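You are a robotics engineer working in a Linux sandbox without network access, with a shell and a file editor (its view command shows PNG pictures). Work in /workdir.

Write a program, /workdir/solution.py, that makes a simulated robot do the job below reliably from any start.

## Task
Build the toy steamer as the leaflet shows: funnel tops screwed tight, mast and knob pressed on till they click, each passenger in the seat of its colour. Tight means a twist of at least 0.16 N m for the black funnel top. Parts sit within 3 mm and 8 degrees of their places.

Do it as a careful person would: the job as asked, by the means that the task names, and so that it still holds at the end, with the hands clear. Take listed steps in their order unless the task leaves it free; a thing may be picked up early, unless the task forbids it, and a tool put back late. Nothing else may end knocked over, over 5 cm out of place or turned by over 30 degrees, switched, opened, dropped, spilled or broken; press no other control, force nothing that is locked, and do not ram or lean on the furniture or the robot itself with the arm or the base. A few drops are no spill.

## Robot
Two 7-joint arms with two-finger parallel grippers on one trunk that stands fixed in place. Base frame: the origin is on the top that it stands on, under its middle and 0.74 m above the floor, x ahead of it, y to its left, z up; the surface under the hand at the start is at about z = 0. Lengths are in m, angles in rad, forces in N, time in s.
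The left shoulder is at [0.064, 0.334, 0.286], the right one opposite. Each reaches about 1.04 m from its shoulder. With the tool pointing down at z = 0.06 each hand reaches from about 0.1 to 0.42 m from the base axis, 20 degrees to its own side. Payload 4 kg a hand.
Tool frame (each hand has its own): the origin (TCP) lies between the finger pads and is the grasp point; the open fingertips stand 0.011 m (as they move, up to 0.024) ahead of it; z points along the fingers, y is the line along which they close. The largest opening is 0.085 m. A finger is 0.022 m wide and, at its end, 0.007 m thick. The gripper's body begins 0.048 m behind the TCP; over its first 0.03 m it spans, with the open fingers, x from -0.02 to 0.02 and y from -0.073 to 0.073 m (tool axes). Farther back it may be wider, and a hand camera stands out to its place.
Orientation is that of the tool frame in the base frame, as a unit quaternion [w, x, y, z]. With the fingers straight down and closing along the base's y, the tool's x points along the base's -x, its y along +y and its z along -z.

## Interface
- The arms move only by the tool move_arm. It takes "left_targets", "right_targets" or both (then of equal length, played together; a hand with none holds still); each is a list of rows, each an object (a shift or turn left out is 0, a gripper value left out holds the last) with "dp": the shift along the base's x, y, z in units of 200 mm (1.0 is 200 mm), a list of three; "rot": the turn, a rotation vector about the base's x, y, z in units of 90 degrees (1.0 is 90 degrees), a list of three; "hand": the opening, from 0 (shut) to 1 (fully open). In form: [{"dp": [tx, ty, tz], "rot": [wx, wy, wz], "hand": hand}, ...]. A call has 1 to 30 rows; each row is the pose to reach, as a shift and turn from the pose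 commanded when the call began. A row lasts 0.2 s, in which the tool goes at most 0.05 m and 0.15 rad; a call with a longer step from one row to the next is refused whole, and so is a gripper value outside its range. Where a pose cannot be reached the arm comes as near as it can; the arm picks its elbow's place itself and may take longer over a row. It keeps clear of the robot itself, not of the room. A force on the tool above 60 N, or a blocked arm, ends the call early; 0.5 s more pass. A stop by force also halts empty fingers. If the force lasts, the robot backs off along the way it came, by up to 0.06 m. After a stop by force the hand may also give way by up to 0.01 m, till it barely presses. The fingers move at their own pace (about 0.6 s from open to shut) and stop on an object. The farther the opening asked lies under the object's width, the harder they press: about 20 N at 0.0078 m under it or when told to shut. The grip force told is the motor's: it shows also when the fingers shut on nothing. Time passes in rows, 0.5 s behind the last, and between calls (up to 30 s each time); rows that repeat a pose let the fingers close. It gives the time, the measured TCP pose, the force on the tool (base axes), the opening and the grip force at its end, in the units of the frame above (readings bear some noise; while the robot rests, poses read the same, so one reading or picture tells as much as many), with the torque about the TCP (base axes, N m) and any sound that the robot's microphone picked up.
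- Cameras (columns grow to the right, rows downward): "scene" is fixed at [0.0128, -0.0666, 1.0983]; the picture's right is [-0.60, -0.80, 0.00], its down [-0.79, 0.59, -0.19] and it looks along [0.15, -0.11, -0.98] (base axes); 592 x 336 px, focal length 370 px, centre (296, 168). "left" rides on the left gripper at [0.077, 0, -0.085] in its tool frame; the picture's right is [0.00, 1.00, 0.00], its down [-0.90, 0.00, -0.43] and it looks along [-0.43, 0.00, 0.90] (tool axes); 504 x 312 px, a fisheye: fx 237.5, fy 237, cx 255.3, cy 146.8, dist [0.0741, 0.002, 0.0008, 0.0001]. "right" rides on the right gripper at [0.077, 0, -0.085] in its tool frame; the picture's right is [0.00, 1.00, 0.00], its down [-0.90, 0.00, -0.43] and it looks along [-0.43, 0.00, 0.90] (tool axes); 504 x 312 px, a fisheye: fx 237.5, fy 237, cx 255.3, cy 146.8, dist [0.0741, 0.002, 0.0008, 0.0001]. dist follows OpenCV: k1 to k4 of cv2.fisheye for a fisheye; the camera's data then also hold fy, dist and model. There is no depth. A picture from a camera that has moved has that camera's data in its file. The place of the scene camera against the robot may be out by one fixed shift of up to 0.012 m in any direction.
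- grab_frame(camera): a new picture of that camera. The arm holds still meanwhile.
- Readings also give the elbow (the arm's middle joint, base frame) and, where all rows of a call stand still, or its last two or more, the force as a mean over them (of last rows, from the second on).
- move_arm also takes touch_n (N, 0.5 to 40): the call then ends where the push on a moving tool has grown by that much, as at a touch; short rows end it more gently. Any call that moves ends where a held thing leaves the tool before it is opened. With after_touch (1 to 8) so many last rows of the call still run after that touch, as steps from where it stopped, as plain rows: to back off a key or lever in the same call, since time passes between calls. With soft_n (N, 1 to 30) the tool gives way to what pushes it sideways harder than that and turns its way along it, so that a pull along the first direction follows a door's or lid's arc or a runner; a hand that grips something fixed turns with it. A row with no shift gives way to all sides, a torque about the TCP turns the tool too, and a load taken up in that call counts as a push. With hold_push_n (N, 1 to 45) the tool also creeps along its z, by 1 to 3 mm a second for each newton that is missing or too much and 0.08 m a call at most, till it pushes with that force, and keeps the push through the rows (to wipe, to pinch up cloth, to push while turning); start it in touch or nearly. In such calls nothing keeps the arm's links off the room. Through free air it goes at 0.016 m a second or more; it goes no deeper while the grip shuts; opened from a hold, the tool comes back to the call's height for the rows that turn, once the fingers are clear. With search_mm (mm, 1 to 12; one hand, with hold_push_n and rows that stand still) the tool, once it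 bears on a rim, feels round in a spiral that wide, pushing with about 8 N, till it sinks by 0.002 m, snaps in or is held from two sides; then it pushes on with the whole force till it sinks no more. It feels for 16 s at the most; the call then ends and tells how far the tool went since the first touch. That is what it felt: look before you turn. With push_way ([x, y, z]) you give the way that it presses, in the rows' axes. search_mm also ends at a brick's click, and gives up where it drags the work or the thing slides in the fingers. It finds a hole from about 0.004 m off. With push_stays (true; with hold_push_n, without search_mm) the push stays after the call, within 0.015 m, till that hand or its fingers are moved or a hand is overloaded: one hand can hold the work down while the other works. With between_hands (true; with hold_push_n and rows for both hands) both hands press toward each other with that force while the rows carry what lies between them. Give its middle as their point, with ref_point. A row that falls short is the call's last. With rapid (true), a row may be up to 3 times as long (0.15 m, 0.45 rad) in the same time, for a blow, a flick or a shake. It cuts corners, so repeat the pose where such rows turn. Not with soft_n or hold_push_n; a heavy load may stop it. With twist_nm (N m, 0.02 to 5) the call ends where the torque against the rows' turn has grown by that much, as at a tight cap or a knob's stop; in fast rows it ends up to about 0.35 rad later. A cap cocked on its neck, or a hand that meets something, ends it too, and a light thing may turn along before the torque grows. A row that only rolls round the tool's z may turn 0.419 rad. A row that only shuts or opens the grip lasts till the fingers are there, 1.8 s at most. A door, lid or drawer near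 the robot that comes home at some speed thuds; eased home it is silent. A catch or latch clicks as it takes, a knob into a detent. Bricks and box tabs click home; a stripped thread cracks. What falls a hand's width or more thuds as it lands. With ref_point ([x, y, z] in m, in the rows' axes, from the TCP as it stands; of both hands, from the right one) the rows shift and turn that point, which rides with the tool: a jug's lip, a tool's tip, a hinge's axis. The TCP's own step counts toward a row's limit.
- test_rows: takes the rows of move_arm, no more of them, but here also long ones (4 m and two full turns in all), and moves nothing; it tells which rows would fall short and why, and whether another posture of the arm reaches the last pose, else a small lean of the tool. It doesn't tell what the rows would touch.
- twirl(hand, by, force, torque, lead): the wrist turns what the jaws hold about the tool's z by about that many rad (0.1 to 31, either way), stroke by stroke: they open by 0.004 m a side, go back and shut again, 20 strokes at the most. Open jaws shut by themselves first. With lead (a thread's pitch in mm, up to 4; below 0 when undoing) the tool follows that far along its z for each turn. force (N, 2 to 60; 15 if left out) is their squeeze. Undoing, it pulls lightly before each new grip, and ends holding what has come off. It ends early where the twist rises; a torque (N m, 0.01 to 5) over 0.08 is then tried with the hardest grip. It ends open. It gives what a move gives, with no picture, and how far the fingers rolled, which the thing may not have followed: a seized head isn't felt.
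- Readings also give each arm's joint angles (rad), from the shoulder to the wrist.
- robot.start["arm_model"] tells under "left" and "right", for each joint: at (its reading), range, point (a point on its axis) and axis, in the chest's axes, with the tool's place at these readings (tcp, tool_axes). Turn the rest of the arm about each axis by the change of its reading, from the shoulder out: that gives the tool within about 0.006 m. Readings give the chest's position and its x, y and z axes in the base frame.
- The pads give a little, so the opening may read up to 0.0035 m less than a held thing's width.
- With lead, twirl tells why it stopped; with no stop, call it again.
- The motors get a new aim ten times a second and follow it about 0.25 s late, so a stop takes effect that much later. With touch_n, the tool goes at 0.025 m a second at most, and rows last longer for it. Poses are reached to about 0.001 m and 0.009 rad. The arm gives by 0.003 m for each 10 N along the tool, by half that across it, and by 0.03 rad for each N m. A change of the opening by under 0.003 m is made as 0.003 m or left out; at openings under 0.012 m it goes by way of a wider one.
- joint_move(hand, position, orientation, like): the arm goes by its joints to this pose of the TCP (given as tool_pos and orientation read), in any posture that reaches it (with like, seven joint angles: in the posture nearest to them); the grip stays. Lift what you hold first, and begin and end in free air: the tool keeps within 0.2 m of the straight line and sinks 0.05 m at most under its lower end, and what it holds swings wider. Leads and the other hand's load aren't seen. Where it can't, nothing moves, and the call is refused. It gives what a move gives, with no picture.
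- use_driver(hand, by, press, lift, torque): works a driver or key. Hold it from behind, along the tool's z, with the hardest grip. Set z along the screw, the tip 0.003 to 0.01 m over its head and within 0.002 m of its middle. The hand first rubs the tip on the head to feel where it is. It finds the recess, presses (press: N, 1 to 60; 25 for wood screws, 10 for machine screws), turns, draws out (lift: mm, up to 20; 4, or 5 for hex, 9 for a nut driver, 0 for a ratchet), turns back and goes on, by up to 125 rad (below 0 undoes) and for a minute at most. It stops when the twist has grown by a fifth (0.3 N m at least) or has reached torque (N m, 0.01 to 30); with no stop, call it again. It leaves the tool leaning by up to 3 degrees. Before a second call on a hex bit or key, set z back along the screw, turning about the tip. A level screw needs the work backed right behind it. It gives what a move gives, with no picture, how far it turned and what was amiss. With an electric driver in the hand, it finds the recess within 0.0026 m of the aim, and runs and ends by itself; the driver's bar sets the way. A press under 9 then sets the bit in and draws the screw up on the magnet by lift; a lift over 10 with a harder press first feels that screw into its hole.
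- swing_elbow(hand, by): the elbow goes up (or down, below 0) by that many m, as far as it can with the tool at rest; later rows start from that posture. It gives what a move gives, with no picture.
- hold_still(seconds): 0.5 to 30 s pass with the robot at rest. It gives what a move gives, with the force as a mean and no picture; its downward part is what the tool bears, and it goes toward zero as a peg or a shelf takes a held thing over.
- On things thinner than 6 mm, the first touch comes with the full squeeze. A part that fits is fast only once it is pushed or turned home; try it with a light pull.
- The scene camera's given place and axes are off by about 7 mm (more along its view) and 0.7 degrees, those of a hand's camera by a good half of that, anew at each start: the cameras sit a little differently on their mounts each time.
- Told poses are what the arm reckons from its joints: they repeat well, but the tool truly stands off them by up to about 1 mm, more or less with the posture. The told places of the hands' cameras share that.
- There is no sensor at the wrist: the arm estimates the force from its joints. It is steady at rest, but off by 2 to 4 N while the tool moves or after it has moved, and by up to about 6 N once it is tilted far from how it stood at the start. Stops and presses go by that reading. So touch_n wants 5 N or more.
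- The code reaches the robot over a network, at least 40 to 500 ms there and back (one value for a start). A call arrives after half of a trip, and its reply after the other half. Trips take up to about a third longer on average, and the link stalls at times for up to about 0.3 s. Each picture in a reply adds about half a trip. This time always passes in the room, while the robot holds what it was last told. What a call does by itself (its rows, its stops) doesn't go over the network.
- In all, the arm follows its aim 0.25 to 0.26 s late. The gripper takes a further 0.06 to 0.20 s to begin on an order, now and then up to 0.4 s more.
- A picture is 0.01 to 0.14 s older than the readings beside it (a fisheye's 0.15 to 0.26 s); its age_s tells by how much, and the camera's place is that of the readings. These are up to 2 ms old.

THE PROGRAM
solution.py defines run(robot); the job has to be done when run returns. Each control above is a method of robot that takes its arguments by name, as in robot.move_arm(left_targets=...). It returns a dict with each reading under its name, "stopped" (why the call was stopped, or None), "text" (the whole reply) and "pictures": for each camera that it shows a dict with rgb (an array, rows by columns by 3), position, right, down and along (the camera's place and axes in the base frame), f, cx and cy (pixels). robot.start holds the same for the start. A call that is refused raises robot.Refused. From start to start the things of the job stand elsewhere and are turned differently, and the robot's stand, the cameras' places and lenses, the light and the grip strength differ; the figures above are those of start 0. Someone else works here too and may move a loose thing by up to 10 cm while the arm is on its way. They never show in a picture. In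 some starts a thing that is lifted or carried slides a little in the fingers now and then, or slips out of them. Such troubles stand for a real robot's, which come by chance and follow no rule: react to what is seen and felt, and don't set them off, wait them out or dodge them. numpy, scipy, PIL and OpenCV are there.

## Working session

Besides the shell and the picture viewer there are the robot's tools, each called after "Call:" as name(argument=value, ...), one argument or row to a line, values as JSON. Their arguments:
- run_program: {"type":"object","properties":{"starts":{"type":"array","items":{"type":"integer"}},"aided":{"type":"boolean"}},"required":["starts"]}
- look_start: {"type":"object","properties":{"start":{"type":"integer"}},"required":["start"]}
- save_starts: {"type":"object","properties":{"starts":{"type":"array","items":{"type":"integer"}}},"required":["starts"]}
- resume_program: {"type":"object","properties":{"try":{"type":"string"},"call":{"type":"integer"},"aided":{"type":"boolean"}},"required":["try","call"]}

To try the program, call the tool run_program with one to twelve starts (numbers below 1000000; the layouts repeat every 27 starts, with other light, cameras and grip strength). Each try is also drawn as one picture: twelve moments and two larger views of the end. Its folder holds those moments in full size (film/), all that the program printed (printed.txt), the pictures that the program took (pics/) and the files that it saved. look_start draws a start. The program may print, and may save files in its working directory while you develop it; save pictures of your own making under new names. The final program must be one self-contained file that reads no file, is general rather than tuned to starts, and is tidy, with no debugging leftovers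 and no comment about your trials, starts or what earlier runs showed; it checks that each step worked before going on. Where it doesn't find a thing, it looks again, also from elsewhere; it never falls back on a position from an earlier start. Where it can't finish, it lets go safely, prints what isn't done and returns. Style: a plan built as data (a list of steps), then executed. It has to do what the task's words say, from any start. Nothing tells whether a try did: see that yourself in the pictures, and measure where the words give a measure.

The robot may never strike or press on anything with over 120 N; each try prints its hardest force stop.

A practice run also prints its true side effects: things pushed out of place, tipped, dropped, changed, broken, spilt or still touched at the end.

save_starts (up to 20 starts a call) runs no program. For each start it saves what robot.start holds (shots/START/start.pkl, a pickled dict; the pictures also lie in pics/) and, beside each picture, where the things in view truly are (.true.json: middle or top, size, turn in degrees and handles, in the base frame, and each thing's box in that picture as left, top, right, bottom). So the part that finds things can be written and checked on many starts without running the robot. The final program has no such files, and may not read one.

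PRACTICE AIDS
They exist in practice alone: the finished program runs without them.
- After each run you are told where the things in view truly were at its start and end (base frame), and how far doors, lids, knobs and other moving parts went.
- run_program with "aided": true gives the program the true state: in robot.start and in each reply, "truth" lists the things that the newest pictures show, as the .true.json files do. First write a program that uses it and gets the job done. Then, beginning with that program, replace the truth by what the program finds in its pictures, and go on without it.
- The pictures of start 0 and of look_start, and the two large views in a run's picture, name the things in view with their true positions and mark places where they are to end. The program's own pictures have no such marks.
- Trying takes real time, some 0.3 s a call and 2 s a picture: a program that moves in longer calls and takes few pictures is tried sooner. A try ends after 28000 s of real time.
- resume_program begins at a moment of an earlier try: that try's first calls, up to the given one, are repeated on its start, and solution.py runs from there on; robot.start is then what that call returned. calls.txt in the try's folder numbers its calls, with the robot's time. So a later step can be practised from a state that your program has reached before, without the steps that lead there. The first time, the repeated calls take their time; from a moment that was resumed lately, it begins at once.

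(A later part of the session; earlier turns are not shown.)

```bash
cd /workdir && diff -ru src_022 src
```

```text
diff -ru src_022/b_shapes.py src/b_shapes.py
--- src_022/b_shapes.py	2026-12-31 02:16:52.755713089 +0000
+++ src/b_shapes.py	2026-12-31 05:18:04.616850025 +0000
@@ -138,6 +138,7 @@
     period: float = 0.0
     grip_level: float = 0.0
     reversible: bool = False
+    bore: float = 0.0
 
     @cached_property
     def corners(self):
@@ -254,7 +255,7 @@
 FUNNEL = Shape("funnel", [rod(29.3, 0, 34, "red"), hole(11.4, 34)], grip_level=12 * MM, reversible=True)
 BAND = Shape("funnel band", [lathe([(14.6, 0), (15, 11.9)], "white"), hole(11, 11.9)],
              grip_level=2.5 * MM, reversible=True)
-TOP = Shape("funnel top", [rod(28.8, 0, 22, "black"), hole(22.4, 22), hole(11, 0)], grip_level=6 * MM)
+TOP = Shape("funnel top", [rod(28.8, 0, 22, "black"), hole(22.4, 22), hole(11, 0)], grip_level=6 * MM, bore=11 * MM)
 BUOY = Shape("lifebuoy", [lathe([(15, 0), (16.5, 2), (17, 5.15), (16.5, 8.3), (15, 10.3)], "striped"),
                           hole(11.3, 10.3)], grip_level=2 * MM, reversible=True)
 MAST = Shape("mast", [rod(16, 0, 72, "wood"), rod(9, 72, 117, "wood")], grip_level=50 * MM)
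@@ -298,7 +299,7 @@
     solids += [block(36, 70, -100, -59, spacing=5), rod(77, -150, -96, count=16, spacing=6),
                prism(oblong(38, 101, -17, 17), -128, -75, spacing=5),
                prism(oblong(30, 82, -46, 46), -164, -137, spacing=6), rod(90, -350, -150, count=12, spacing=15),
-               block(40, 70, -78, -48, spacing=5)]
+               block(40, 70, -78, -48, spacing=5), rod(110, -150, -82, count=24, spacing=6)]
     return Shape("hand", solids)
 
 
diff -ru src_022/c_vision.py src/c_vision.py
--- src_022/c_vision.py	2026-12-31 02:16:52.755628649 +0000
+++ src/c_vision.py	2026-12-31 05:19:40.050854105 +0000
@@ -149,6 +149,10 @@
         """Whether it is a flat thing that stands on its edge, and will be upright once it falls over."""
         return self.shape.reversible and self.shape.height < self.shape.radius and abs(self.pose[2, 2]) < 0.3
 
+    def lies_like(self, other):
+        """Whether the two differ in place and slant by no more than a fit may be off."""
+        return norm(self.middle - other.middle) < 2 * MM and norm(self.pose[:3, 2] - other.pose[:3, 2]) < 4 * DEG
+
 
 @dataclass
 class Sight:
@@ -206,7 +210,19 @@
         shown &= self.shown(points, pose)
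         spots = self.view.project(moved(pose, points))
         match = [sample(self.view.colour(name), spots[shown & (colours == name)]) for name in set(colours)]
-        return share, on_edges, np.concatenate(match).mean() if shown.any() else 0.0
+        in_colour = np.concatenate(match).mean() if shown.any() else 0.0
+        return share, on_edges, in_colour * (1 + 0.5 * self.bore_mark(pose, eye)) if self.shape.bore else in_colour
+
+    def bore_mark(self, pose, eye):
+        """From -1 to 1, how well the end that faces the eye bears the pose out: only the foot has the dark bore."""
+        at_foot = eye[2] < 0
+        end = 0.0 if at_foot else self.shape.height
+        rings = [level(oval(radius, radius, 12), end) for radius in self.shape.bore * np.array([0.23, 0.68])]
+        if abs(unit(eye - end * UP)[2]) < 0.3 or not self.shown(np.vstack(rings), pose).all():
+            return 0.0
+        middle, face = (sample(self.view.hsv[2], self.view.project(moved(pose, ring))).mean() + 0.01 for ring in rings)
+        dark = ramp(middle / face, 0.9, 0.6)
+        return 2 * dark - 1 if at_foot else -dark
 
     def slide(self, pose, shifts):
         """Of the pose under each of these shifts, the one whose contour lies best on edges, and its score."""
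diff -ru src_022/d_arm.py src/d_arm.py
--- src_022/d_arm.py	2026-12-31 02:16:52.755654509 +0000
+++ src/d_arm.py	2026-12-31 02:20:31.745118453 +0000
@@ -19,6 +19,10 @@
         self.place = place
 
 
+class Misfit(Trouble):
+    """A part would not go on: it may not be the way round that it was taken to be."""
+
+
 def pointing(yaw, lean=0.0):
     """The tool pointing down with its camera toward yaw, and leaning over to the camera's side by lean."""
     return turn(z=yaw) @ turn(y=lean) @ turn(x=np.pi)
diff -ru src_022/e_scene.py src/e_scene.py
--- src_022/e_scene.py	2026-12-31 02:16:52.755308149 +0000
+++ src/e_scene.py	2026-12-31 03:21:57.629013070 +0000
@@ -154,11 +154,11 @@
         """Takes in the part that close views show at about a suspect's place, if they show one."""
         shape, area = suspect.shape, around(suspect.middle, 0.04)
         sights = [self.sight(view, shape) for view in views]
-        level = self.at_rest(views, shape, area)
+        level = best_first(self.at_rest(views, shape, area))[:1]
         aslant = self.tumbled(views, shape, area, [suspect.middle[2]], 100)
         aslant += turned_over(sights, best_first([*level, *aslant, judge(sights, suspect.pose)])[0].thing)
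-        to_beat = max((match.score + 0.04 for match in level), default=0)
-        aslant = [match for match in aslant if match.score > to_beat and self.supported(match.thing)]
+        aslant = [match for match in aslant if self.supported(match.thing)
+                  and all(match.score > one.score + 0.04 and not match.thing.lies_like(one.thing) for one in level)]
         dbg("identify", *[x for m in best_first(level)[:1] + best_first(aslant)[:1] for x in (m.thing.middle * 1000, np.arccos(m.thing.pose[2, 2].clip(-1, 1)) / DEG, m)])  #DBG
         self.take_in(views, best_first(match for match in level + aslant if self.fits_in(match))[:1])
 
diff -ru src_022/f_grips.py src/f_grips.py
--- src_022/f_grips.py	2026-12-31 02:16:52.755674029 +0000
+++ src/f_grips.py	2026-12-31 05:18:04.617110015 +0000
@@ -125,7 +125,7 @@
     near_limits = (ramp(np.abs(postures), JOINT_LIMITS - 0.15, JOINT_LIMITS) ** 2).sum(1).max()
     failed = sum(norm(rotation_between(tool, old)) < 25 * DEG and norm((tool - old)[:3, 3]) < 0.05 for old in shunned)
     return (6 * (1 - room / ROOM) ** 2 + (np.arccos(np.clip(-tool[2, 2], -1, 1)) / (30 * DEG)) ** 2
-            + 0.05 * postures[0][6] ** 2 + np.ptp(postures, axis=0)[4] ** 2 + near_limits + failed)
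+            + 0.05 * postures[0][6] ** 2 + np.ptp(postures, axis=0)[4] ** 2 + near_limits + 3 * failed)
 
 
 def usable(arm, shape, poses, holds, obstacles):
diff -ru src_022/g_builder.py src/g_builder.py
--- src_022/g_builder.py	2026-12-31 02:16:52.755734769 +0000
+++ src/g_builder.py	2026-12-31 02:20:31.746571634 +0000
@@ -263,7 +263,7 @@
             arm.rise(HOVER)
             height = gap()
         arm.rise(max(HOVER, entry + 0.02 - gap()))
-        raise Trouble(f"the {arm.held.shape.name} did not go on")
+        raise Misfit(f"the {arm.held.shape.name} did not go on")
 
     def click_home(self, arm):
         """Pushes the part in the hand till it clicks. A tall one that won't is taken off again, lest it topple."""
@@ -275,7 +275,7 @@
                 dbg("pushed", force, arm.fastened)  #DBG
         if tall and not arm.fastened:
             arm.rise(0.04)
-            raise Trouble(f"the {shape.name} did not click")
+            raise Misfit(f"the {shape.name} did not click")
 
     def screw_tight(self, arm, part, height):
         """Runs a top that stands so high over its seat down its thread, and tightens it."""
@@ -432,14 +432,17 @@
             raise Lost(f"the {thing.shape.name} could not be taken as it lay and has been pushed", arm.tool[:3, 3])
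 
     def recover(self, trouble):
-        """Leaves both hands empty and clear of the table, and looks for a part that got lost."""
+        """Leaves both hands empty and clear of the table, and looks anew for a part that got lost or did not fit."""
+        place = trouble.place if isinstance(trouble, Lost) else None
         for arm in self.arms:
             if arm.held:
                 self.withdraw(arm)
                 self.put_down(arm)
+                if isinstance(trouble, Misfit):
+                    place = self.scene.loose.pop().position
             self.withdraw(arm)
-        if isinstance(trouble, Lost):
-            self.hunt(trouble.place)
+        if place is not None:
+            self.hunt(place)
 
     def put_down(self, arm):
         """Puts the part in the hand on the nearest free spot, upright if the hold allows."""
```

```bash
cd /workdir && cat src/a_head.py src/b_shapes.py | grep -v '#DBG'
```

```text
"""Builds the toy steamer of the leaflet with two arms and their hand cameras."""
from contextlib import suppress
from dataclasses import dataclass, field
from functools import cached_property, lru_cache
from itertools import islice, permutations, product

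import cv2
import numpy as np
from scipy.spatial.transform import Rotation

MM = 1e-3
DEG = np.pi / 180
UP = np.array([0.0, 0.0, 1.0])


# ---------------------------------------------------------------- poses

def shift(x=0.0, y=0.0, z=0.0):
    pose = np.eye(4)
    pose[:3, 3] = x, y, z
    return pose


def turn(x=0.0, y=0.0, z=0.0):
    pose = np.eye(4)
    pose[:3, :3] = cv2.Rodrigues(np.array([x, y, z], float))[0]
    return pose


def inverse(pose):
    result = np.eye(4)
    result[:3, :3] = pose[:3, :3].T
    result[:3, 3] = -pose[:3, :3].T @ pose[:3, 3]
    return result


def moved(pose, points):
    return np.asarray(points, float) @ pose[:3, :3].T + pose[:3, 3]


def nudged(pose, change, pivot=(0.0, 0.0, 0.0)):
    """The pose after a shift and a turn along the outer axes, the turn about a point of the body."""
    centre = moved(pose, pivot)
    return shift(*(centre + change[:3])) @ turn(*change[3:6]) @ shift(*-centre) @ pose


def placed(pose, position):
    result = pose.copy()
    result[:3, 3] = position
    return result


def raised(pose, height):
    return shift(z=height) @ pose


def rotation_between(first, second):
    return Rotation.from_matrix(second[:3, :3] @ first[:3, :3].T).as_rotvec()


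def heading(pose):
    return np.arctan2(pose[1, 0], pose[0, 0])


def wrapped(angle, period=2 * np.pi):
    return (angle + period / 2) % period - period / 2


def norm(vectors):
    return np.linalg.norm(vectors, axis=-1)


def unit(vectors):
    return vectors / (norm(vectors)[..., None] + 1e-12)


# ---------------------------------------------------------------- shapes

class Solid:
    """A convex body, given in mm as a stack of level rings that run counter-clockwise."""

    def __init__(self, rings, colour=None, top=None, contrast=(0, 0, 0), spacing=2.0):
        self.rings = np.asarray(rings, float) * MM
        self.colour, self.top = colour, top or colour
        self.contrast = unit(np.array(contrast, float))
        self.spacing = spacing * MM
        self.flat = len(self.rings) == 1
        self.corners = self.rings.reshape(-1, 3)
        self.centre = (self.corners.min(0) + self.corners.max(0)) / 2
        self.radius = norm(self.corners - self.centre).max()
        ahead = np.roll(self.rings, -1, axis=1)
        sides = unit(np.cross(ahead[1:] - self.rings[:-1], self.rings[1:] - ahead[:-1]))
        self.normals = np.vstack([sides.reshape(-1, 3), -UP, UP])
        anchors = np.vstack([self.rings[:-1].reshape(-1, 3), self.rings[0, 0], self.rings[-1, 0]])
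        self.offsets = (self.normals * anchors).sum(1)

    @cached_property
    def edges(self):
        """Points along all edges, with each edge's direction and its two faces."""
        levels, count, _ = self.rings.shape
        last = len(self.normals) - 1
        faces = np.vstack([np.full(count, last - 1), np.arange(last - 1).reshape(-1, count), np.full(count, last)])
        start = np.vstack([self.corners, self.rings[:-1].reshape(-1, 3)])
        end = np.vstack([np.roll(self.rings, -1, axis=1).reshape(-1, 3), self.rings[1:].reshape(-1, 3)])
        one = np.r_[faces[:-1].ravel(), np.roll(faces[1:-1], 1, axis=1).ravel()]
        other = np.r_[faces[1:].ravel(), faces[1:-1].ravel()]
        pieces = np.maximum(1, np.round(norm(end - start) / self.spacing)).astype(int)
        edge = np.repeat(np.arange(len(start)), pieces)
        along = np.concatenate([(np.arange(n) + 0.5) / n for n in pieces])[:, None]
        return start[edge] + along * (end - start)[edge], unit(end - start)[edge], one[edge], other[edge]

    def contour(self, eye):
        """Points of the outline and of the sharp edges that face the eye; their directions; outward ways."""
        points, tangents, one, other = self.edges
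        facing = self.normals @ eye > self.offsets
        sharp = (self.normals[one] * self.normals[other]).sum(1) < 0.5
        shown = (facing[one] != facing[other]) | (facing[one] & sharp)
        outward = points - self.centre if self.flat else self.normals[one] + self.normals[other]
        return points[shown], tangents[shown], outward[shown]

    @cached_property
    def skin(self):
        """Points spread over the faces, away from the edges, with normals and colours."""
        count = self.rings.shape[1]
        ahead = np.roll(self.rings, -1, axis=1)
        spots = [(0.5, 0.5)] if count > 8 else list(product((0.2, 0.5, 0.8), (0.3, 0.7)))
        points, faces = [], []
        for across, high in spots:
            line = self.rings + across * (ahead - self.rings)
            points.append((line[:-1] + high * (line[1:] - line[:-1])).reshape(-1, 3))
            faces.append(np.arange(len(self.normals) - 2))
        for face, ring in ((-2, self.rings[0]), (-1, self.rings[-1])):
            rim = np.vstack([ring, (ring + np.roll(ring, -1, axis=0)) / 2]) if count <= 8 else ring
            for share in (0.55, 0.8):
                points.append(ring.mean(0) + share * (rim - ring.mean(0)))
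                faces.append(np.full(len(rim), face))
        points, faces = np.vstack(points), np.concatenate(faces)
        return points, self.normals[faces], np.where(faces == -1, self.top, self.colour)

    @cached_property
    def cloud(self):
        """Points all over the surface."""
        spacing = max(self.spacing, 4 * MM)
        lines = [np.arange(low, high, spacing) for low, high in zip(self.corners.min(0), self.corners.max(0))]
        grid = np.stack(np.meshgrid(*lines), axis=-1).reshape(-1, 3)
        gaps = grid @ self.normals.T - self.offsets
        surface = grid - gaps.max(1)[:, None] * self.normals[gaps.argmax(1)]
        return thinned(np.vstack([self.edges[0], surface[np.abs(gaps.max(1) + spacing / 2) < 0.51 * spacing]]), spacing)

    def holds(self, points, margin=0.0):
        """Whether each point lies inside the body, grown by the margin."""
        return (points @ self.normals.T - self.offsets).max(-1) < margin

    def hides(self, points, eye, margin):
        """Whether the body, grown by the margin, lies between each point and the eye."""
        hidden = np.zeros(len(points), bool)
        rays = eye - points
        near = norm(np.cross(unit(rays), self.centre - points)) < self.radius + margin
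        if self.flat or not near.any():
            return hidden
        depth = self.offsets + margin - points[near] @ self.normals.T
        rate = rays[near] @ self.normals.T
        when = depth / np.where(np.abs(rate) < 1e-12, 1e-12, rate)
        enters = np.where(rate < 0, when, 0).max(1).clip(0)
        leaves = np.where(rate >= 0, when, 1).min(1)
        hidden[near] = leaves > enters
        return hidden


def level(outline, z):
    return np.c_[outline, np.full(len(outline), float(z))]


def oval(half_x, half_y, count=32):
    angle = np.arange(count) * 2 * np.pi / count
    return np.c_[half_x * np.cos(angle), half_y * np.sin(angle)]


def oblong(x0, x1, y0, y1):
    return np.array([[x0, y0], [x1, y0], [x1, y1], [x0, y1]], float)


def prism(outline, z0, z1, *colours, **options):
    return Solid([level(outline, z0), level(outline, z1)], *colours, **options)


def block(length, width, z0, z1, *colours, **options):
    return prism(oblong(-length / 2, length / 2, -width / 2, width / 2), z0, z1, *colours, **options)


def lid(outline, z0, z1, *colours):
    """A prism whose upper edge is rounded."""
    inset = outline * (1 - 0.8 / outline.max(0))
    return Solid([level(outline, z0), level(outline, z1 - 0.8), level(inset, z1)], *colours)


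def lathe(profile, *colours, at=(0, 0), count=32, **options):
    return Solid([level(oval(r, r, count) + at, z) for r, z in profile], *colours, **options)


def rod(diameter, z0, z1, *colours, **options):
    return lathe([(diameter / 2, z0), (diameter / 2, z1)], *colours, **options)


def hole(diameter, z, at=(0, 0)):
    return lathe([(diameter / 2, z)], "any", at=at, count=16)


@dataclass(eq=False)
class Shape:
    """A thing's bodies, from the middle of its foot. Bodies without a colour only hide and obstruct."""
    name: str
    solids: list
    period: float = 0.0
    grip_level: float = 0.0
    reversible: bool = False
    bore: float = 0.0

    @cached_property
    def corners(self):
        return np.vstack([solid.corners for solid in self.solids])

    @cached_property
    def height(self):
        return self.corners[:, 2].max()

    @cached_property
    def radius(self):
        return norm(self.corners[:, :2]).max()

    @cached_property
    def middle(self):
        return UP * self.height / 2

    @cached_property
    def cloud(self):
        return np.vstack([solid.cloud for solid in self.solids if not solid.flat])

    @cached_property
    def skin(self):
        parts = [solid.skin for solid in self.solids if solid.colour and not solid.flat]
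        points, normals, colours = (np.concatenate(column) for column in zip(*parts))
        spacing = max(3 * MM, self.radius / 12)
        keep = thinning(points + spacing * normals, spacing)
        return points[keep], normals[keep], colours[keep]

    def hides(self, points, eye, margin):
        return np.any([solid.hides(points, eye, margin) for solid in self.solids], axis=0)

    def contour(self, eye):
        parts = [(*solid.contour(eye), solid.contrast) for solid in self.solids if solid.colour]
        points, tangents, outward = (np.vstack([part[i] for part in parts]) for i in range(3))
        contrast = np.vstack([np.tile(part[3], (len(part[0]), 1)) for part in parts])
        shown = ~self.hides(points, eye, -0.2 * MM)
        return points[shown], tangents[shown], outward[shown], contrast[shown]


def thinning(points, spacing):
    return np.unique(np.round(points / spacing).astype(int), axis=0, return_index=True)[1]


def thinned(points, spacing):
    return points[thinning(points, spacing)]


def hull_outline():
    stern = np.linspace(0, np.pi / 2, 16)
    bow = np.linspace(0, 1, 24)
    side = np.vstack([np.c_[-127.2 - 47.9 * np.cos(stern), 57.6 * np.sin(stern)],
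                      np.c_[64.8 + 110.2 * bow, 57.6 * (1 - bow ** 2.36)]])
    return np.vstack([side[::-1], side[1:-1] * [1, -1]])


def rounded(length, width, radius):
    corner = oval(radius, radius, 20)[:6]
    corners = [corner + [length / 2 - radius, width / 2 - radius]]
    corners.append(corners[0][::-1] * [-1, 1])
    return np.vstack([*corners, -corners[0], -corners[1]])


def tray_body():
    outer, inner = rounded(320, 240, 20), rounded(306, 226, 13)
    rim = [prism(np.array([outer[i - 1], outer[i], inner[i], inner[i - 1]]), 0, TRAY_RIM) for i in range(len(outer))]
    return Shape("tray", [prism(outer, 0, TRAY_FLOOR), *rim])


def easel_section(z):
    front = np.c_[np.full(13, -75 + z / np.tan(60 * DEG)), np.linspace(213, -213, 13)]
    return level(np.vstack([front, [[76, -213], [76, 213]]]), z)


def passenger(colour):
    return Shape(f"{colour} passenger", [
        lathe([(8.2, 0), (8.9, 1), (8.9, 26), (7.9, 29), (5.5, 31.5)], colour),
        lathe([(4.5, 31.5), (7.2, 35), (8, 39), (7.2, 43)], "wood"),
        rod(17.8, 43, 45, colour), lathe([(6.1, 45), (5.5, 49)], colour)], grip_level=14 * MM)


DECK_LEVEL = 40
POSTS = [(12, 0), (-48, 0)]
SEATS = {"blue": (-101, 42), "purple": (-101, -42), "yellow": (63, 42), "green": (63, -42)}
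SEAT_CONTRAST = {"blue": (-1, -0.8, -0.3), "purple": (-0.6, -1, 0), "yellow": (0.4, 0.4, -1), "green": (-1, 0.3, 0)}

HULL = Shape("hull", [
    prism(hull_outline(), DECK_LEVEL - 4, DECK_LEVEL, "wood", contrast=(1, 0.3, 0), spacing=3),
    *[lathe([(12.4, DECK_LEVEL), (12.4, 45.6), (11.4, 46.8)], colour, at=SEATS[colour], contrast=way)
      for colour, way in SEAT_CONTRAST.items()],
    *[rod(10, DECK_LEVEL, 138, at=at, count=12) for at in POSTS],
    rod(8, DECK_LEVEL, 62, at=(-150, 0), count=12), rod(8, DECK_LEVEL, 50, at=(125, 0), count=12)],
    period=2 * np.pi)
TRAY_FLOOR, TRAY_RIM = 5, 14
TRAY = Shape("tray", [prism(rounded(320, 240, 20), TRAY_RIM - 2, TRAY_RIM, "wood",
                            contrast=(1, -0.5, -0.7), spacing=5)], period=np.pi)
TRAY_BODY = tray_body()
SHOULDER = Shape("shoulder", [rod(100, 0, 220, count=16, spacing=12), rod(150, 220, 350, count=16, spacing=12)])
POLE = Shape("camera pole", [rod(106, 0, 65, count=16, spacing=12),
                             prism(oblong(-90, 32, -34, 34), 65, 700, spacing=20)])
LEAFLET = Shape("leaflet", [Solid([easel_section(z) for z in (0, 20, 40, 60, 90, 130, 190, 258)], "white", spacing=6)],
                period=2 * np.pi)
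BOAT = Shape("lifeboat", [prism(oval(27, 9.5, 40), 0, 13.3, "orange"), lid(oval(27, 9.5, 40), 13.3, 15, "white")],
             period=np.pi, grip_level=4 * MM)
SALOON = Shape("saloon", [block(120, 54, 0, 30, "white"), hole(11, 30, (30, 0)), hole(11, 30, (-30, 0))],
               period=np.pi, grip_level=19 * MM, reversible=True)
DECK = Shape("upper deck", [block(124, 58, 0, 8, "blue"), hole(11, 8, (30, 0)), hole(11, 8, (-30, 0))],
             period=np.pi, grip_level=-4 * MM, reversible=True)
ROOF = oblong(-17, 17, -20.6, 20.6)
CABIN = Shape("cabin", [block(30.6, 39.6, 0, 25, "yellow"), lid(ROOF, 25, 28, "green", "greenish")],
              period=np.pi, grip_level=11 * MM)
WHEELHOUSE = Shape("wheelhouse", [block(30.6, 39.6, 0, 51, "white"), lid(ROOF, 51, 54, "red")],
                   period=np.pi, grip_level=26 * MM)
FUNNEL = Shape("funnel", [rod(29.3, 0, 34, "red"), hole(11.4, 34)], grip_level=12 * MM, reversible=True)
BAND = Shape("funnel band", [lathe([(14.6, 0), (15, 11.9)], "white"), hole(11, 11.9)],
             grip_level=2.5 * MM, reversible=True)
TOP = Shape("funnel top", [rod(28.8, 0, 22, "black"), hole(22.4, 22), hole(11, 0)], grip_level=6 * MM, bore=11 * MM)
BUOY = Shape("lifebuoy", [lathe([(15, 0), (16.5, 2), (17, 5.15), (16.5, 8.3), (15, 10.3)], "striped"),
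                          hole(11.3, 10.3)], grip_level=2 * MM, reversible=True)
MAST = Shape("mast", [rod(16, 0, 72, "wood"), rod(9, 72, 117, "wood")], grip_level=50 * MM)
BASKET = Shape("basket", [lathe([(12.4, 0), (13.4, 1.5), (13.9, 15.6)], "green", "greenish"),
                          hole(23, 15.6), hole(9, 0)], grip_level=3 * MM)
KNOB = Shape("knob", [lathe([(8.8, 0), (10.3, 5), (10.8, 10), (10.2, 14), (8.4, 17.5), (5.7, 20.2), (2.4, 21.7)],
                            "yellow"), hole(9, 0)], grip_level=3 * MM)
PASSENGERS = {colour: passenger(colour) for colour in SEATS}


# ---------------------------------------------------------------- the hand

MAX_OPENING = 85 * MM
PAD_DEPTH, PAD_HALF_WIDTH = 7 * MM, 11 * MM
CAMERA_TILT = 25.5 * DEG
CAMERA_MOUNT = shift(0.077, 0, -0.085) @ turn(y=-CAMERA_TILT) @ turn(z=np.pi / 2)


def fingertip(opening):
    """How far ahead of the TCP the fingertips stand."""
    return np.sqrt(57.1 ** 2 - (opening / MM / 2 - 4.9) ** 2) * MM - 32 * MM


def hand_shape(opening):
    """The hand in the tool frame: first what its own camera sees of it, then the rest."""
    return hand_opened_by(round(opening / MM))


@lru_cache(maxsize=None)
def hand_opened_by(millimetres):
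    inner, tip = millimetres / 2, fingertip(millimetres * MM) / MM
    solids = []
    for side in (1, -1):
        def section(half_x, y0, y1, z):
            return level(oblong(-half_x, half_x, *sorted((side * y0, side * y1))), z)
        solids += [
            Solid([section(11, inner, inner + 11, tip - 37), section(11, inner, inner + 7, tip)], spacing=4),
            Solid([section(15, inner - 1, inner + 32, tip - 60), section(15, inner, inner + 30, tip - 43),
                   section(13, inner, inner + 11, tip - 37)], spacing=5),
            Solid([section(19.5, 5, 50 + inner / 2, -82), section(19.5, inner - 3, inner + 32, tip - 55)], spacing=5)]
    solids += [block(36, 70, -100, -59, spacing=5), rod(77, -150, -96, count=16, spacing=6),
               prism(oblong(38, 101, -17, 17), -128, -75, spacing=5),
               prism(oblong(30, 82, -46, 46), -164, -137, spacing=6), rod(90, -350, -150, count=12, spacing=15),
               block(40, 70, -78, -48, spacing=5), rod(110, -150, -82, count=24, spacing=6)]
    return Shape("hand", solids)


FINGER_SOLIDS, SEEN_OF_HAND = 6, 8
```

```bash
cd /workdir && cat src/c_vision.py | grep -v '#DBG'
```

```text
# ---------------------------------------------------------------- pictures

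def ramp(values, low, high):
    return np.clip((values - low) / (high - low), 0, 1)


# colour: (hue, hue tolerance, least saturation, greatest saturation)
HUES = {"red": (0, 13, 0.42, 2), "orange": (26, 10, 0.66, 2), "yellow": (52, 11, 0.5, 2),
        "green": (125, 32, 0.4, 2), "blue": (217, 18, 0.3, 2), "purple": (276, 26, 0.25, 2),
        "wood": (37, 18, 0.14, 0.8), "table": (125, 45, 0.1, 0.42), "greenish": (125, 45, 0.1, 2)}


class View:
    """A picture of a hand's camera, with the camera's pose and what the hand covers of it."""

    def __init__(self, picture, opening, correction=np.eye(4), held=None):
        self.rgb = np.asarray(picture["rgb"], np.float32)
        self.focal = np.array([picture["f"], picture.get("fy", picture["f"])])
        self.centre = np.array([picture["cx"], picture["cy"]])
        self.distortion = np.asarray(picture["dist"], float)
        axes = np.array([picture["right"], picture["down"], picture["along"]]).T
        self.told = shift(*picture["position"])
        self.told[:3, :3] = Rotation.from_matrix(axes).as_matrix()
        self.tool = self.told @ inverse(CAMERA_MOUNT)
        self.camera = self.told @ correction
        self.opening, self.held = opening, held
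        self.colours = {}

    def pixels(self, points):
        """Where points in the camera's own axes show."""
        off_axis = norm(points[..., :2]) + 1e-12
        angle = np.arctan2(off_axis, points[..., 2])
        bent = angle * np.polyval([*self.distortion[::-1], 1], angle ** 2)
        return self.centre + self.focal * points[..., :2] * (bent / off_axis)[..., None]

    def project(self, points):
        return self.pixels(moved(inverse(self.camera), points))

    def mask(self, bodies):
        """Which pixels are clear of the picture's rim and of these bodies at their poses."""
        rows, columns = self.rgb.shape[:2]
        free = np.zeros((rows, columns), np.uint8)
        cv2.circle(free, tuple(self.centre.astype(int).tolist()), int(1.1 * self.focal[0]), 1, -1)
        for solid, pose in bodies:
            points = moved(inverse(self.camera) @ pose, solid.edges[0])
            points = points[points[:, 2] > 0]
            if len(points):
                cv2.fillConvexPoly(free, cv2.convexHull(np.round(self.pixels(points)).astype(np.int32)), 0)
        return cv2.erode(free, np.ones((7, 7), np.uint8), borderValue=0).astype(np.float32)

    @cached_property
    def clear(self):
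        bodies = [(solid, self.tool) for solid in hand_shape(self.opening).solids[:SEEN_OF_HAND]]
        if self.held:
            bodies += [(solid, self.tool @ self.held.pose) for solid in self.held.shape.solids]
        return self.mask(bodies)

    @cached_property
    def clear_in_hand(self):
        return self.mask([(solid, self.tool) for solid in hand_shape(self.opening).solids[FINGER_SOLIDS:SEEN_OF_HAND]])

    @cached_property
    def fingers(self):
        return Thing(Shape("fingers", hand_shape(self.opening).solids[:FINGER_SOLIDS]), self.tool)

    @cached_property
    def hsv(self):
        return cv2.split(cv2.cvtColor(cv2.GaussianBlur(self.rgb, (0, 0), 0.8) / 255, cv2.COLOR_RGB2HSV))

    def colour(self, name):
        """How well each pixel agrees with a colour, or with any of a tuple of colours, from 0 to 1."""
        if name not in self.colours:
            hue, saturation, value = self.hsv
            if isinstance(name, tuple):
                match = np.max([self.colour(one) for one in name], axis=0)
            elif name == "striped":
                red, white = (cv2.dilate(self.colour(one), np.ones((13, 13))) for one in ("red", "white"))
                match = cv2.dilate(self.colour(("red", "white")), np.ones((3, 3))) * red * white
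            elif name == "white":
                match = ramp(saturation, 0.3, 0.18) * ramp(value, 0.3, 0.42) * (1 - self.colour("table"))
            elif name == "black":
                match = np.maximum(ramp(value, 0.33, 0.22), ramp(value, 0.68, 0.5) * ramp(saturation, 0.3, 0.2)
                                   * (1 - self.colour("table")))
            else:
                middle, spread, least, most = HUES[name]
                match = (ramp(np.abs(wrapped(hue - middle, 360)), 1.3 * spread, 0.8 * spread) * ramp(value, 0.05, 0.1)
                         * ramp(saturation, 0.8 * least, 1.1 * least) * ramp(saturation, 1.1 * most, 0.9 * most))
            self.colours[name] = match.astype(np.float32)
        return self.colours[name]

    @cached_property
    def grain(self):
        """The direction of the edges as a doubled angle, of length 1 on strong edges."""
        smooth = cv2.GaussianBlur(self.rgb, (0, 0), 1.0)
        gx, gy = (cv2.Sobel(smooth, -1, dx, 1 - dx, scale=1 / 8) for dx in (1, 0))
        xx, yy, xy = (gx * gx).sum(2), (gy * gy).sum(2), (gx * gy).sum(2)
        return np.dstack([xx - yy, 2 * xy]) / (xx + yy + 30)[..., None]

    def edges(self, pixels, normals, contrast, reach):
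        """How far along its normal the nearest clear edge lies from each pixel, and how strong that is."""
        steps = np.arange(-reach - 1, reach + 1.01, 0.25)
        line = pixels[:, None] + steps[:, None] * normals[:, None]
        aside = (normals[:, ::-1] * [1, -1])[:, None]
        profile = sum(sample(self.rgb, line + k * aside, cv2.INTER_CUBIC) for k in (-1, 0, 1)) / 3
        slope, steps = (profile[:, :-6] - profile[:, 6:]) / 1.5, steps[4:-4]
        strength = np.where(contrast.any(1)[:, None], (slope * contrast[:, None]).sum(2), norm(slope))
        before, here, after = strength[:, :-2], strength[:, 1:-1], strength[:, 2:]
        peaks = np.where((here >= before) & (here > after), here, 0).clip(0)
        best = np.arange(len(pixels)), np.argmax(np.sqrt(peaks) * np.exp(-0.5 * (steps / reach) ** 2), axis=1)
        bend = np.minimum(before[best] - 2 * here[best] + after[best], -1e-6)
        return steps[best[1]] + 0.125 * np.clip((before[best] - after[best]) / bend, -1, 1), peaks[best]


def sample(image, pixels, method=cv2.INTER_LINEAR):
    """The image's values at pixels, 0 outside it."""
    grid = np.asarray(pixels, np.float32)
    if grid.size == 0:
        return np.zeros(grid.shape[:-1] + image.shape[2:], np.float32)
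    values = cv2.remap(image, grid if grid.ndim == 3 else grid[None], None, method)
    return values if grid.ndim == 3 else values[0]


# ---------------------------------------------------------------- fitting shapes to pictures

@dataclass(eq=False)
class Thing:
    shape: Shape
    pose: np.ndarray

    @property
    def position(self):
        return self.pose[:3, 3]

    @property
    def middle(self):
        return moved(self.pose, self.shape.middle)

    @property
    def width(self):
        """How far it spreads along y: for a thing posed in the tool frame, between the fingers."""
        return np.ptp(moved(self.pose, self.shape.corners)[:, 1])

    @property
    def upright(self):
        return self.pose[2, 2] > 0.9999

    @property
    def on_edge(self):
        """Whether it is a flat thing that stands on its edge, and will be upright once it falls over."""
        return self.shape.reversible and self.shape.height < self.shape.radius and abs(self.pose[2, 2]) < 0.3

    def lies_like(self, other):
        """Whether the two differ in place and slant by no more than a fit may be off."""
        return norm(self.middle - other.middle) < 2 * MM and norm(self.pose[:3, 2] - other.pose[:3, 2]) < 4 * DEG


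@dataclass
class Sight:
    """A shape in one view, and the other things that may hide it there."""
    view: View
    shape: Shape
    others: list = field(default_factory=list)
    in_hand: bool = False

    def shown(self, points, pose):
        """Which of the shape's points the picture shows."""
        world = moved(pose, points)
        clear = self.view.clear_in_hand if self.in_hand else self.view.clear
        shown = sample(clear, self.view.project(world)) > 0.99
        for other in self.others + [self.view.fingers] * self.in_hand:
            back = inverse(other.pose)
            eye = moved(back, self.view.camera[:3, 3])
            shown[shown] = ~other.shape.hides(moved(back, world[shown]), eye, 1.5 * MM)
        return shown

    def contour(self, pose):
        """The contour's points that show, their pixels, normals and contrasts; and what share of all they are."""
        in_camera = inverse(self.view.camera) @ pose
        points, tangents, outward, contrast = self.shape.contour(inverse(in_camera)[:3, 3])
        pixels = self.view.pixels(moved(in_camera, points))
        along, out = (self.view.pixels(moved(in_camera, points + MM * way)) - pixels for way in (tangents, outward))
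        normals = unit(along[:, ::-1] * [1, -1])
        normals *= np.where((normals * out).sum(1) < 0, -1, 1)[:, None]
        shown = self.shown(points, pose)
        return points[shown], pixels[shown], normals[shown], contrast[shown], shown.mean()

    def measure(self, pose, reach):
        """Contour points with the pixels of the edges found beside them, their normals and weights."""
        points, pixels, normals, contrast, _ = self.contour(pose)
        if not len(points):
            return points, pixels, normals, np.zeros(0)
        offsets, strength = self.view.edges(pixels, normals, contrast, reach)
        apart = pixels[None] - pixels[:, None]
        across = np.abs((apart * normals[:, None]).sum(2))
        crowded = ((across > 0.7) & (across < 2.8) & (norm(apart) < across + 1) & (np.abs(normals @ normals.T) > 0.9))
        weights = ramp(strength, 4, 12) * np.where(crowded.any(1), 0.15, 1)
        return points, pixels + offsets[:, None] * normals, normals, weights

    def agreement(self, pose):
        """The shares of the contour that shows, of that which lies on edges, and of the skin in its colour."""
        _, pixels, normals, contrast, share = self.contour(pose)
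        if len(pixels) < 12:
            return 0.0, 0.0, 0.0
        offsets, strength = self.view.edges(pixels, normals, contrast, 2.0)
        aligned = (sample(self.view.grain, pixels) * doubled(normals)).sum(1) > 0.1
        on_edges = np.mean(ramp(np.abs(offsets), 1.6, 0.6) * ramp(strength, 2, 6) * aligned)
        points, faces, colours = self.shape.skin
        eye = moved(inverse(pose), self.view.camera[:3, 3])
        shown = ((unit(eye - points) * faces).sum(1) > 0.3) & ~self.shape.hides(points, eye, -0.2 * MM)
        shown &= self.shown(points, pose)
        spots = self.view.project(moved(pose, points))
        match = [sample(self.view.colour(name), spots[shown & (colours == name)]) for name in set(colours)]
        in_colour = np.concatenate(match).mean() if shown.any() else 0.0
        return share, on_edges, in_colour * (1 + 0.5 * self.bore_mark(pose, eye)) if self.shape.bore else in_colour

    def bore_mark(self, pose, eye):
        """From -1 to 1, how well the end that faces the eye bears the pose out: only the foot has the dark bore."""
        at_foot = eye[2] < 0
        end = 0.0 if at_foot else self.shape.height
        rings = [level(oval(radius, radius, 12), end) for radius in self.shape.bore * np.array([0.23, 0.68])]
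        if abs(unit(eye - end * UP)[2]) < 0.3 or not self.shown(np.vstack(rings), pose).all():
            return 0.0
        middle, face = (sample(self.view.hsv[2], self.view.project(moved(pose, ring))).mean() + 0.01 for ring in rings)
        dark = ramp(middle / face, 0.9, 0.6)
        return 2 * dark - 1 if at_foot else -dark

    def slide(self, pose, shifts):
        """Of the pose under each of these shifts, the one whose contour lies best on edges, and its score."""
        points, _, normals, _, share = self.contour(pose)
        if len(points) < 12:
            return pose, 0.0
        every = max(1, len(points) // 80)
        pixels = self.view.project(moved(pose, points[::every]) + shifts[:, None])
        scores = (sample(self.view.grain, pixels) * doubled(normals[::every])).sum(2).mean(1)
        scores -= 0.05 * norm(shifts) / norm(shifts).max()
        return shift(*shifts[scores.argmax()]) @ pose, scores.max() * min(1, 2 * share)


def doubled(normals):
    return np.c_[normals[:, 0] ** 2 - normals[:, 1] ** 2, 2 * normals[:, 0] * normals[:, 1]]


def square(half, step, axes=(0, 1)):
    line = np.arange(-round(half / step), round(half / step) + 1) * step
    shifts = np.zeros((len(line) ** 2, 3))
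    shifts[:, list(axes)] = list(product(line, line))
    return shifts


EDGE_NOISE = 0.6
REACHES = (3, 2, 1.5, 1.5)


def adjust(sights, poses_of, spreads, reaches):
    """Finds the parameters, each expected at 0 within its spread, that lay the sights' contours on the edges.

    poses_of gives the shape's pose in each sight for some parameters. Each round looks for edges within its reach (px).
    """
    spreads = np.asarray(spreads, float)
    free = np.flatnonzero(spreads)
    values = np.zeros(len(spreads))
    for reach in reaches:
        found = [sight.measure(pose, reach) for sight, pose in zip(sights, poses_of(values))]
        trust = np.concatenate([weights for *_, weights in found])

        def errors(trial):
            return np.concatenate([
                ((sight.view.project(moved(pose, points)) - pixels) * normals).sum(1)
                for sight, pose, (points, pixels, normals, _) in zip(sights, poses_of(trial), found)])

        error = errors(values)
        slopes = np.array([(errors(values + 1e-5 * step) - error) / 1e-5 for step in np.eye(len(values))[free]]).T
        change = np.zeros(len(free))
        for _ in range(5):
            weights = trust / (1 + ((error + slopes @ change) / (0.3 * reach)) ** 2) / EDGE_NOISE ** 2
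            stiffness = slopes.T @ (weights[:, None] * slopes) + np.diag(spreads[free] ** -2)
            change = -np.linalg.solve(stiffness, slopes.T @ (weights * error) + values[free] / spreads[free] ** 2)
        values[free] += change
    return values


@dataclass
class Match:
    """A thing, and how well some pictures bear it out."""
    thing: Thing
    shown: float
    on_edges: float
    in_colour: float

    @property
    def score(self):
        return (self.on_edges + 0.6 * self.in_colour) * min(1, 0.5 + self.shown)

    @property
    def good(self):
        return self.shown > 0.1 and self.on_edges > 0.5 and self.in_colour > 0.4


def best_first(matches):
    return sorted(matches, key=lambda match: -match.score)


def judge(sights, pose):
    marks = np.array([sight.agreement(pose) for sight in sights])
    weights = (marks[:, 0] / [norm((sight.view.camera - pose)[:3, 3]) for sight in sights]) ** 2 + 1e-9
    return Match(Thing(sights[0].shape, pose), marks[:, 0].max(), *np.average(marks[:, 1:], axis=0, weights=weights))


def fit(sights, pose, spreads, reaches=REACHES):
    """Refines a pose; the spreads say how freely it may shift along and turn about the base's axes."""
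    middle = sights[0].shape.middle
    change = adjust(sights, lambda values: [nudged(pose, values, middle)] * len(sights), spreads, reaches)
    return judge(sights, nudged(pose, change, middle))


def resting(shape, pose, play=0.02, lift=0.0):
    """The spreads of a thing that rests on a level surface."""
    spins_freely = shape.period == 0 and abs(pose[2, 2]) > 0.9
    return [play, play, lift, 0, 0, 0 if spins_freely else 10 * play]


def track(sight, pose):
    """Finds a resting thing within a few mm of where it is expected."""
    pose, _ = sight.slide(pose, square(6 * MM, 1 * MM))
    reaches = (6, 4, *REACHES) if sight.shape.radius > 0.1 else REACHES
    return fit([sight], pose, resting(sight.shape, pose), reaches)


def grid_step(shape):
    return max(2 * MM, shape.radius / 45)


def headings(shape, attitude):
    """The attitude, turned to every heading at which the shape looks different."""
    span = shape.period if abs(attitude[2, 2]) > 0.5 else 2 * np.pi
    count = span * norm(moved(attitude, shape.corners)[:, :2]).max() / grid_step(shape) / 3
    return [turn(z=yaw) @ attitude for yaw in np.linspace(0, span, max(1, int(count)), endpoint=False)]


def probes(shape, attitude):
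    """Spots that show the shape's colours from any place above it, and spots around it that don't."""
    points, normals, colours = shape.skin
    names = tuple(sorted(set(colours)))
    eye = moved(inverse(attitude), 10 * UP)
    upward = np.flatnonzero((normals @ attitude[2, :3] > 0.45) & ~shape.hides(points, eye, -0.2 * MM))
    upward = upward[::max(1, len(upward) // 40)]
    inside = moved(attitude, (points - 2.5 * MM * normals)[::max(1, len(points) // 60)])
    tops = moved(attitude, points[upward])
    corners = moved(attitude, shape.corners)
    rim = cv2.convexHull(corners[:, :2].astype(np.float32))[:, 0]
    widest = corners[norm(corners[:, None, :2] - rim).min(1) < 0.1 * MM, 2]
    side = np.roll(rim, -1, axis=0) - rim
    marks = np.linspace(0, norm(side).sum(), 25)[:-1] + 1e-4
    edge = np.searchsorted(np.cumsum(norm(side)), marks)
    around = rim[edge] + unit(side[edge]) * (marks - np.cumsum(norm(side))[edge] + norm(side[edge]))[:, None]
    around += unit(side[edge][:, ::-1] * [1, -1]) * max(4 * MM, shape.radius / 20)
    around = level(around, widest.max() if shape.radius < 0.2 else widest.min())
    return ([(spot, tuple(name for name in names if name != "greenish"), 0.5 / len(inside)) for spot in inside]
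            + [(spot, name, 0.5 / len(tops)) for spot, name in zip(tops, colours[upward])]
            + [(spot, names, -0.5 / len(around)) for spot in around])


def proposals(sight, attitudes, area, most):
    """Poses inside the area (x0, x1, y0, y1) at which the picture shows the shape's colours, the best first."""
    shape, view = sight.shape, sight.view
    step, cell = grid_step(shape), 6
    rim = int((shape.radius + shape.height) / step) + 6
    counts = [int(np.ceil((area[i + 1] - area[i]) / step / cell)) * cell for i in (0, 2)]
    lines = [area[2 * i] + step * np.arange(-rim, counts[i] + rim) for i in (0, 1)]
    ground = np.stack(np.meshgrid(*lines, indexing="ij"), axis=-1)
    free = view.mask([(solid, other.pose) for other in sight.others for solid in other.shape.solids]) * view.clear
    pixels, maps, found = {}, {}, []
    for attitude in attitudes:
        score = np.zeros(counts, np.float32)
        for spot, name, weight in probes(shape, attitude):
            height = round(spot[2] / (2 * step))
            if height not in pixels:
                pixels[height] = view.project(np.dstack([ground, np.full(ground.shape[:2], 2 * step * height)]))
            if (height, name) not in maps:
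                maps[height, name] = sample(free * (view.colour(name) - 0.3), pixels[height]) + 0.3
            i, j = np.round(spot[:2] / step).astype(int) + rim
            score += weight * maps[height, name][i:i + counts[0], j:j + counts[1]]
        rows = counts[0] // cell
        cells = score.reshape(rows, cell, -1, cell).swapaxes(1, 2).reshape(rows, -1, cell ** 2)
        for i, j in zip(*np.nonzero(cells.max(2) > 0.3)):
            di, dj = divmod(cells[i, j].argmax(), cell)
            found.append((cells[i, j].max(), ground[rim + cell * i + di, rim + cell * j + dj], attitude))
    found.sort(key=lambda entry: -entry[0])
    return [shift(*place) @ attitude for _, place, attitude in found[:most]]


def search(sight, attitudes, area, count=1):
    """Finds up to so many things of a shape that rest in the area in one of these attitudes, the best first."""
    shape, view = sight.shape, sight.view
    faint = "wood" in shape.skin[2] and shape.radius < 0.05
    poses = proposals(sight, attitudes, area, 1000 if faint else 25 if shape.radius > 0.1 else 50 * count)
    shifts = square(max(7.5 * MM, shape.radius / 8), 1.5 * MM)
    tried, matches = [], []
    for pose, score in sorted((Sight(view, shape).slide(pose, shifts) for pose in poses), key=lambda entry: -entry[1]):
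        if score < 0.2 or len(tried) >= 4 + 2 * count:
            break
        if all(norm((pose - old)[:3, 3]) > 5 * MM or norm(rotation_between(pose, old)) > 0.3 for old in tried):
            tried.append(pose)
            matches.append(track(sight, pose))
    return best_first(match for match in matches if match.good)


@lru_cache(maxsize=None)
def slants(shape):
    """Attitudes of every slant and heading, with the shape's middle at the origin."""
    angles = np.arange(0, 91 if shape.reversible else 181, 22.5) * DEG
    ways = [turn(y=angle) for angle in angles] + [turn(x=angle) for angle in angles[1:-1] if shape.period]
    return [attitude for way in ways for attitude in headings(shape, way @ shift(*-shape.middle))]


def fit_freely(sights, guesses, counts):
    """Fits so many of the best of the scored poses without bounds on their height and slant, in rounds."""
    for count in counts:
        guesses.sort(key=lambda guess: -guess[0])
        matches = [fit(sights, pose, [0.01] * 3 + [0.3] * 3, (4, 3, *REACHES)) for _, pose in guesses[:count]]
        guesses = [(match.score, match.thing.pose) for match in matches]
    return matches


def search_tumbled(sights, area, heights, masked, most):
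    """Finds a thing that lies in the area at any slant and about these heights; the masked things are not it."""
    first, second = sights[:2]
    shape, eye = first.shape, first.view.camera[:3, 3]
    attitudes = [raised(attitude, height) for height in heights for attitude in slants(shape)]
    guesses = []
    for pose in proposals(Sight(first.view, shape, masked), attitudes, area, most):
        pose, _ = first.slide(pose, square(7.5 * MM, 1.5 * MM))
        pose, score = second.slide(pose, np.outer(np.arange(-50, 51, 2) * MM, unit(moved(pose, shape.middle) - eye)))
        guesses.append((score + first.slide(pose, square(MM, MM))[1], pose))
    return fit_freely(sights, guesses, (most // 25, most // 100))


def turned_over(sights, thing):
    """Matches for a thing at its place, but in other attitudes."""
    poses = [shift(*thing.middle) @ attitude for attitude in slants(thing.shape)]
    return fit_freely(sights, [(judge(sights, pose).score, pose) for pose in poses], (10, 3))


def fit_in_hand(sight, held, lifted):
    """The pose in the tool frame of the part between the fingers. It may roll as they shut, and slide once lifted."""
    tool = sight.view.tool
    expected, axes = tool @ held.pose, turn(z=heading(tool))[:3, :3]

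    def refined(way, spreads):
        pose = expected if way is None else sight.slide(expected, np.outer(np.arange(-12, 13) * MM, way))[0]
        change = adjust([sight], lambda values: [shift(*axes @ values) @ pose], np.array(spreads) * MM, REACHES)
        return judge([sight], shift(*axes @ change) @ pose)

    stayed = refined(None, (0.1, 0.4, 0.1))
    shifted = refined(UP, (0.1, 0.4, 5)) if lifted else refined(axes[:, 0], (2, 0.4, 0.05))
    if lifted and norm(shifted.thing.position - expected[:3, 3]) > 1.5 * MM:
        shifted = refined(UP, (4, 0.4, 4))
    match = shifted if shifted.on_edges > max(0.55, stayed.on_edges + 0.1) else stayed
    return inverse(tool) @ match.thing.pose if match.on_edges > 0.4 else held.pose


def seat_colours(views, hull):
    """Where the seat of each colour is, in the hull's frame."""
    def match(colour, place):
        ring = moved(hull, level(oval(11, 11) + place, 47) * MM)
        return sum(sample(view.colour(colour), view.project(ring)).mean() for view in views)
    best = max(permutations(SEATS.values()), key=lambda places: sum(map(match, SEATS, places)))
    return dict(zip(SEATS, best))


def calibrate(views, hull):
    """How the camera truly sits on its mount, from views of the bare hull from several sides; and the hull's pose."""
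    def correction(values):
        return shift(*values[:3]) @ turn(*values[3:6])

    def poses_of(values):
        pose = nudged(hull, values[6:12])
        return [view.camera @ inverse(view.told @ correction(values)) @ shift(*wobble) @ pose
                for view, wobble in zip(views, values[12:].reshape(-1, 3))]

    spreads = [5 * MM] * 3 + [0.01] * 3 + [0.02, 0.02, 0, 0, 0, 0.1] + [0.3 * MM] * 3 * len(views)
    values = adjust([Sight(view, HULL) for view in views], poses_of, spreads, (12, 9, 6, 4, *REACHES))
    return correction(values), nudged(hull, values[6:12])
```

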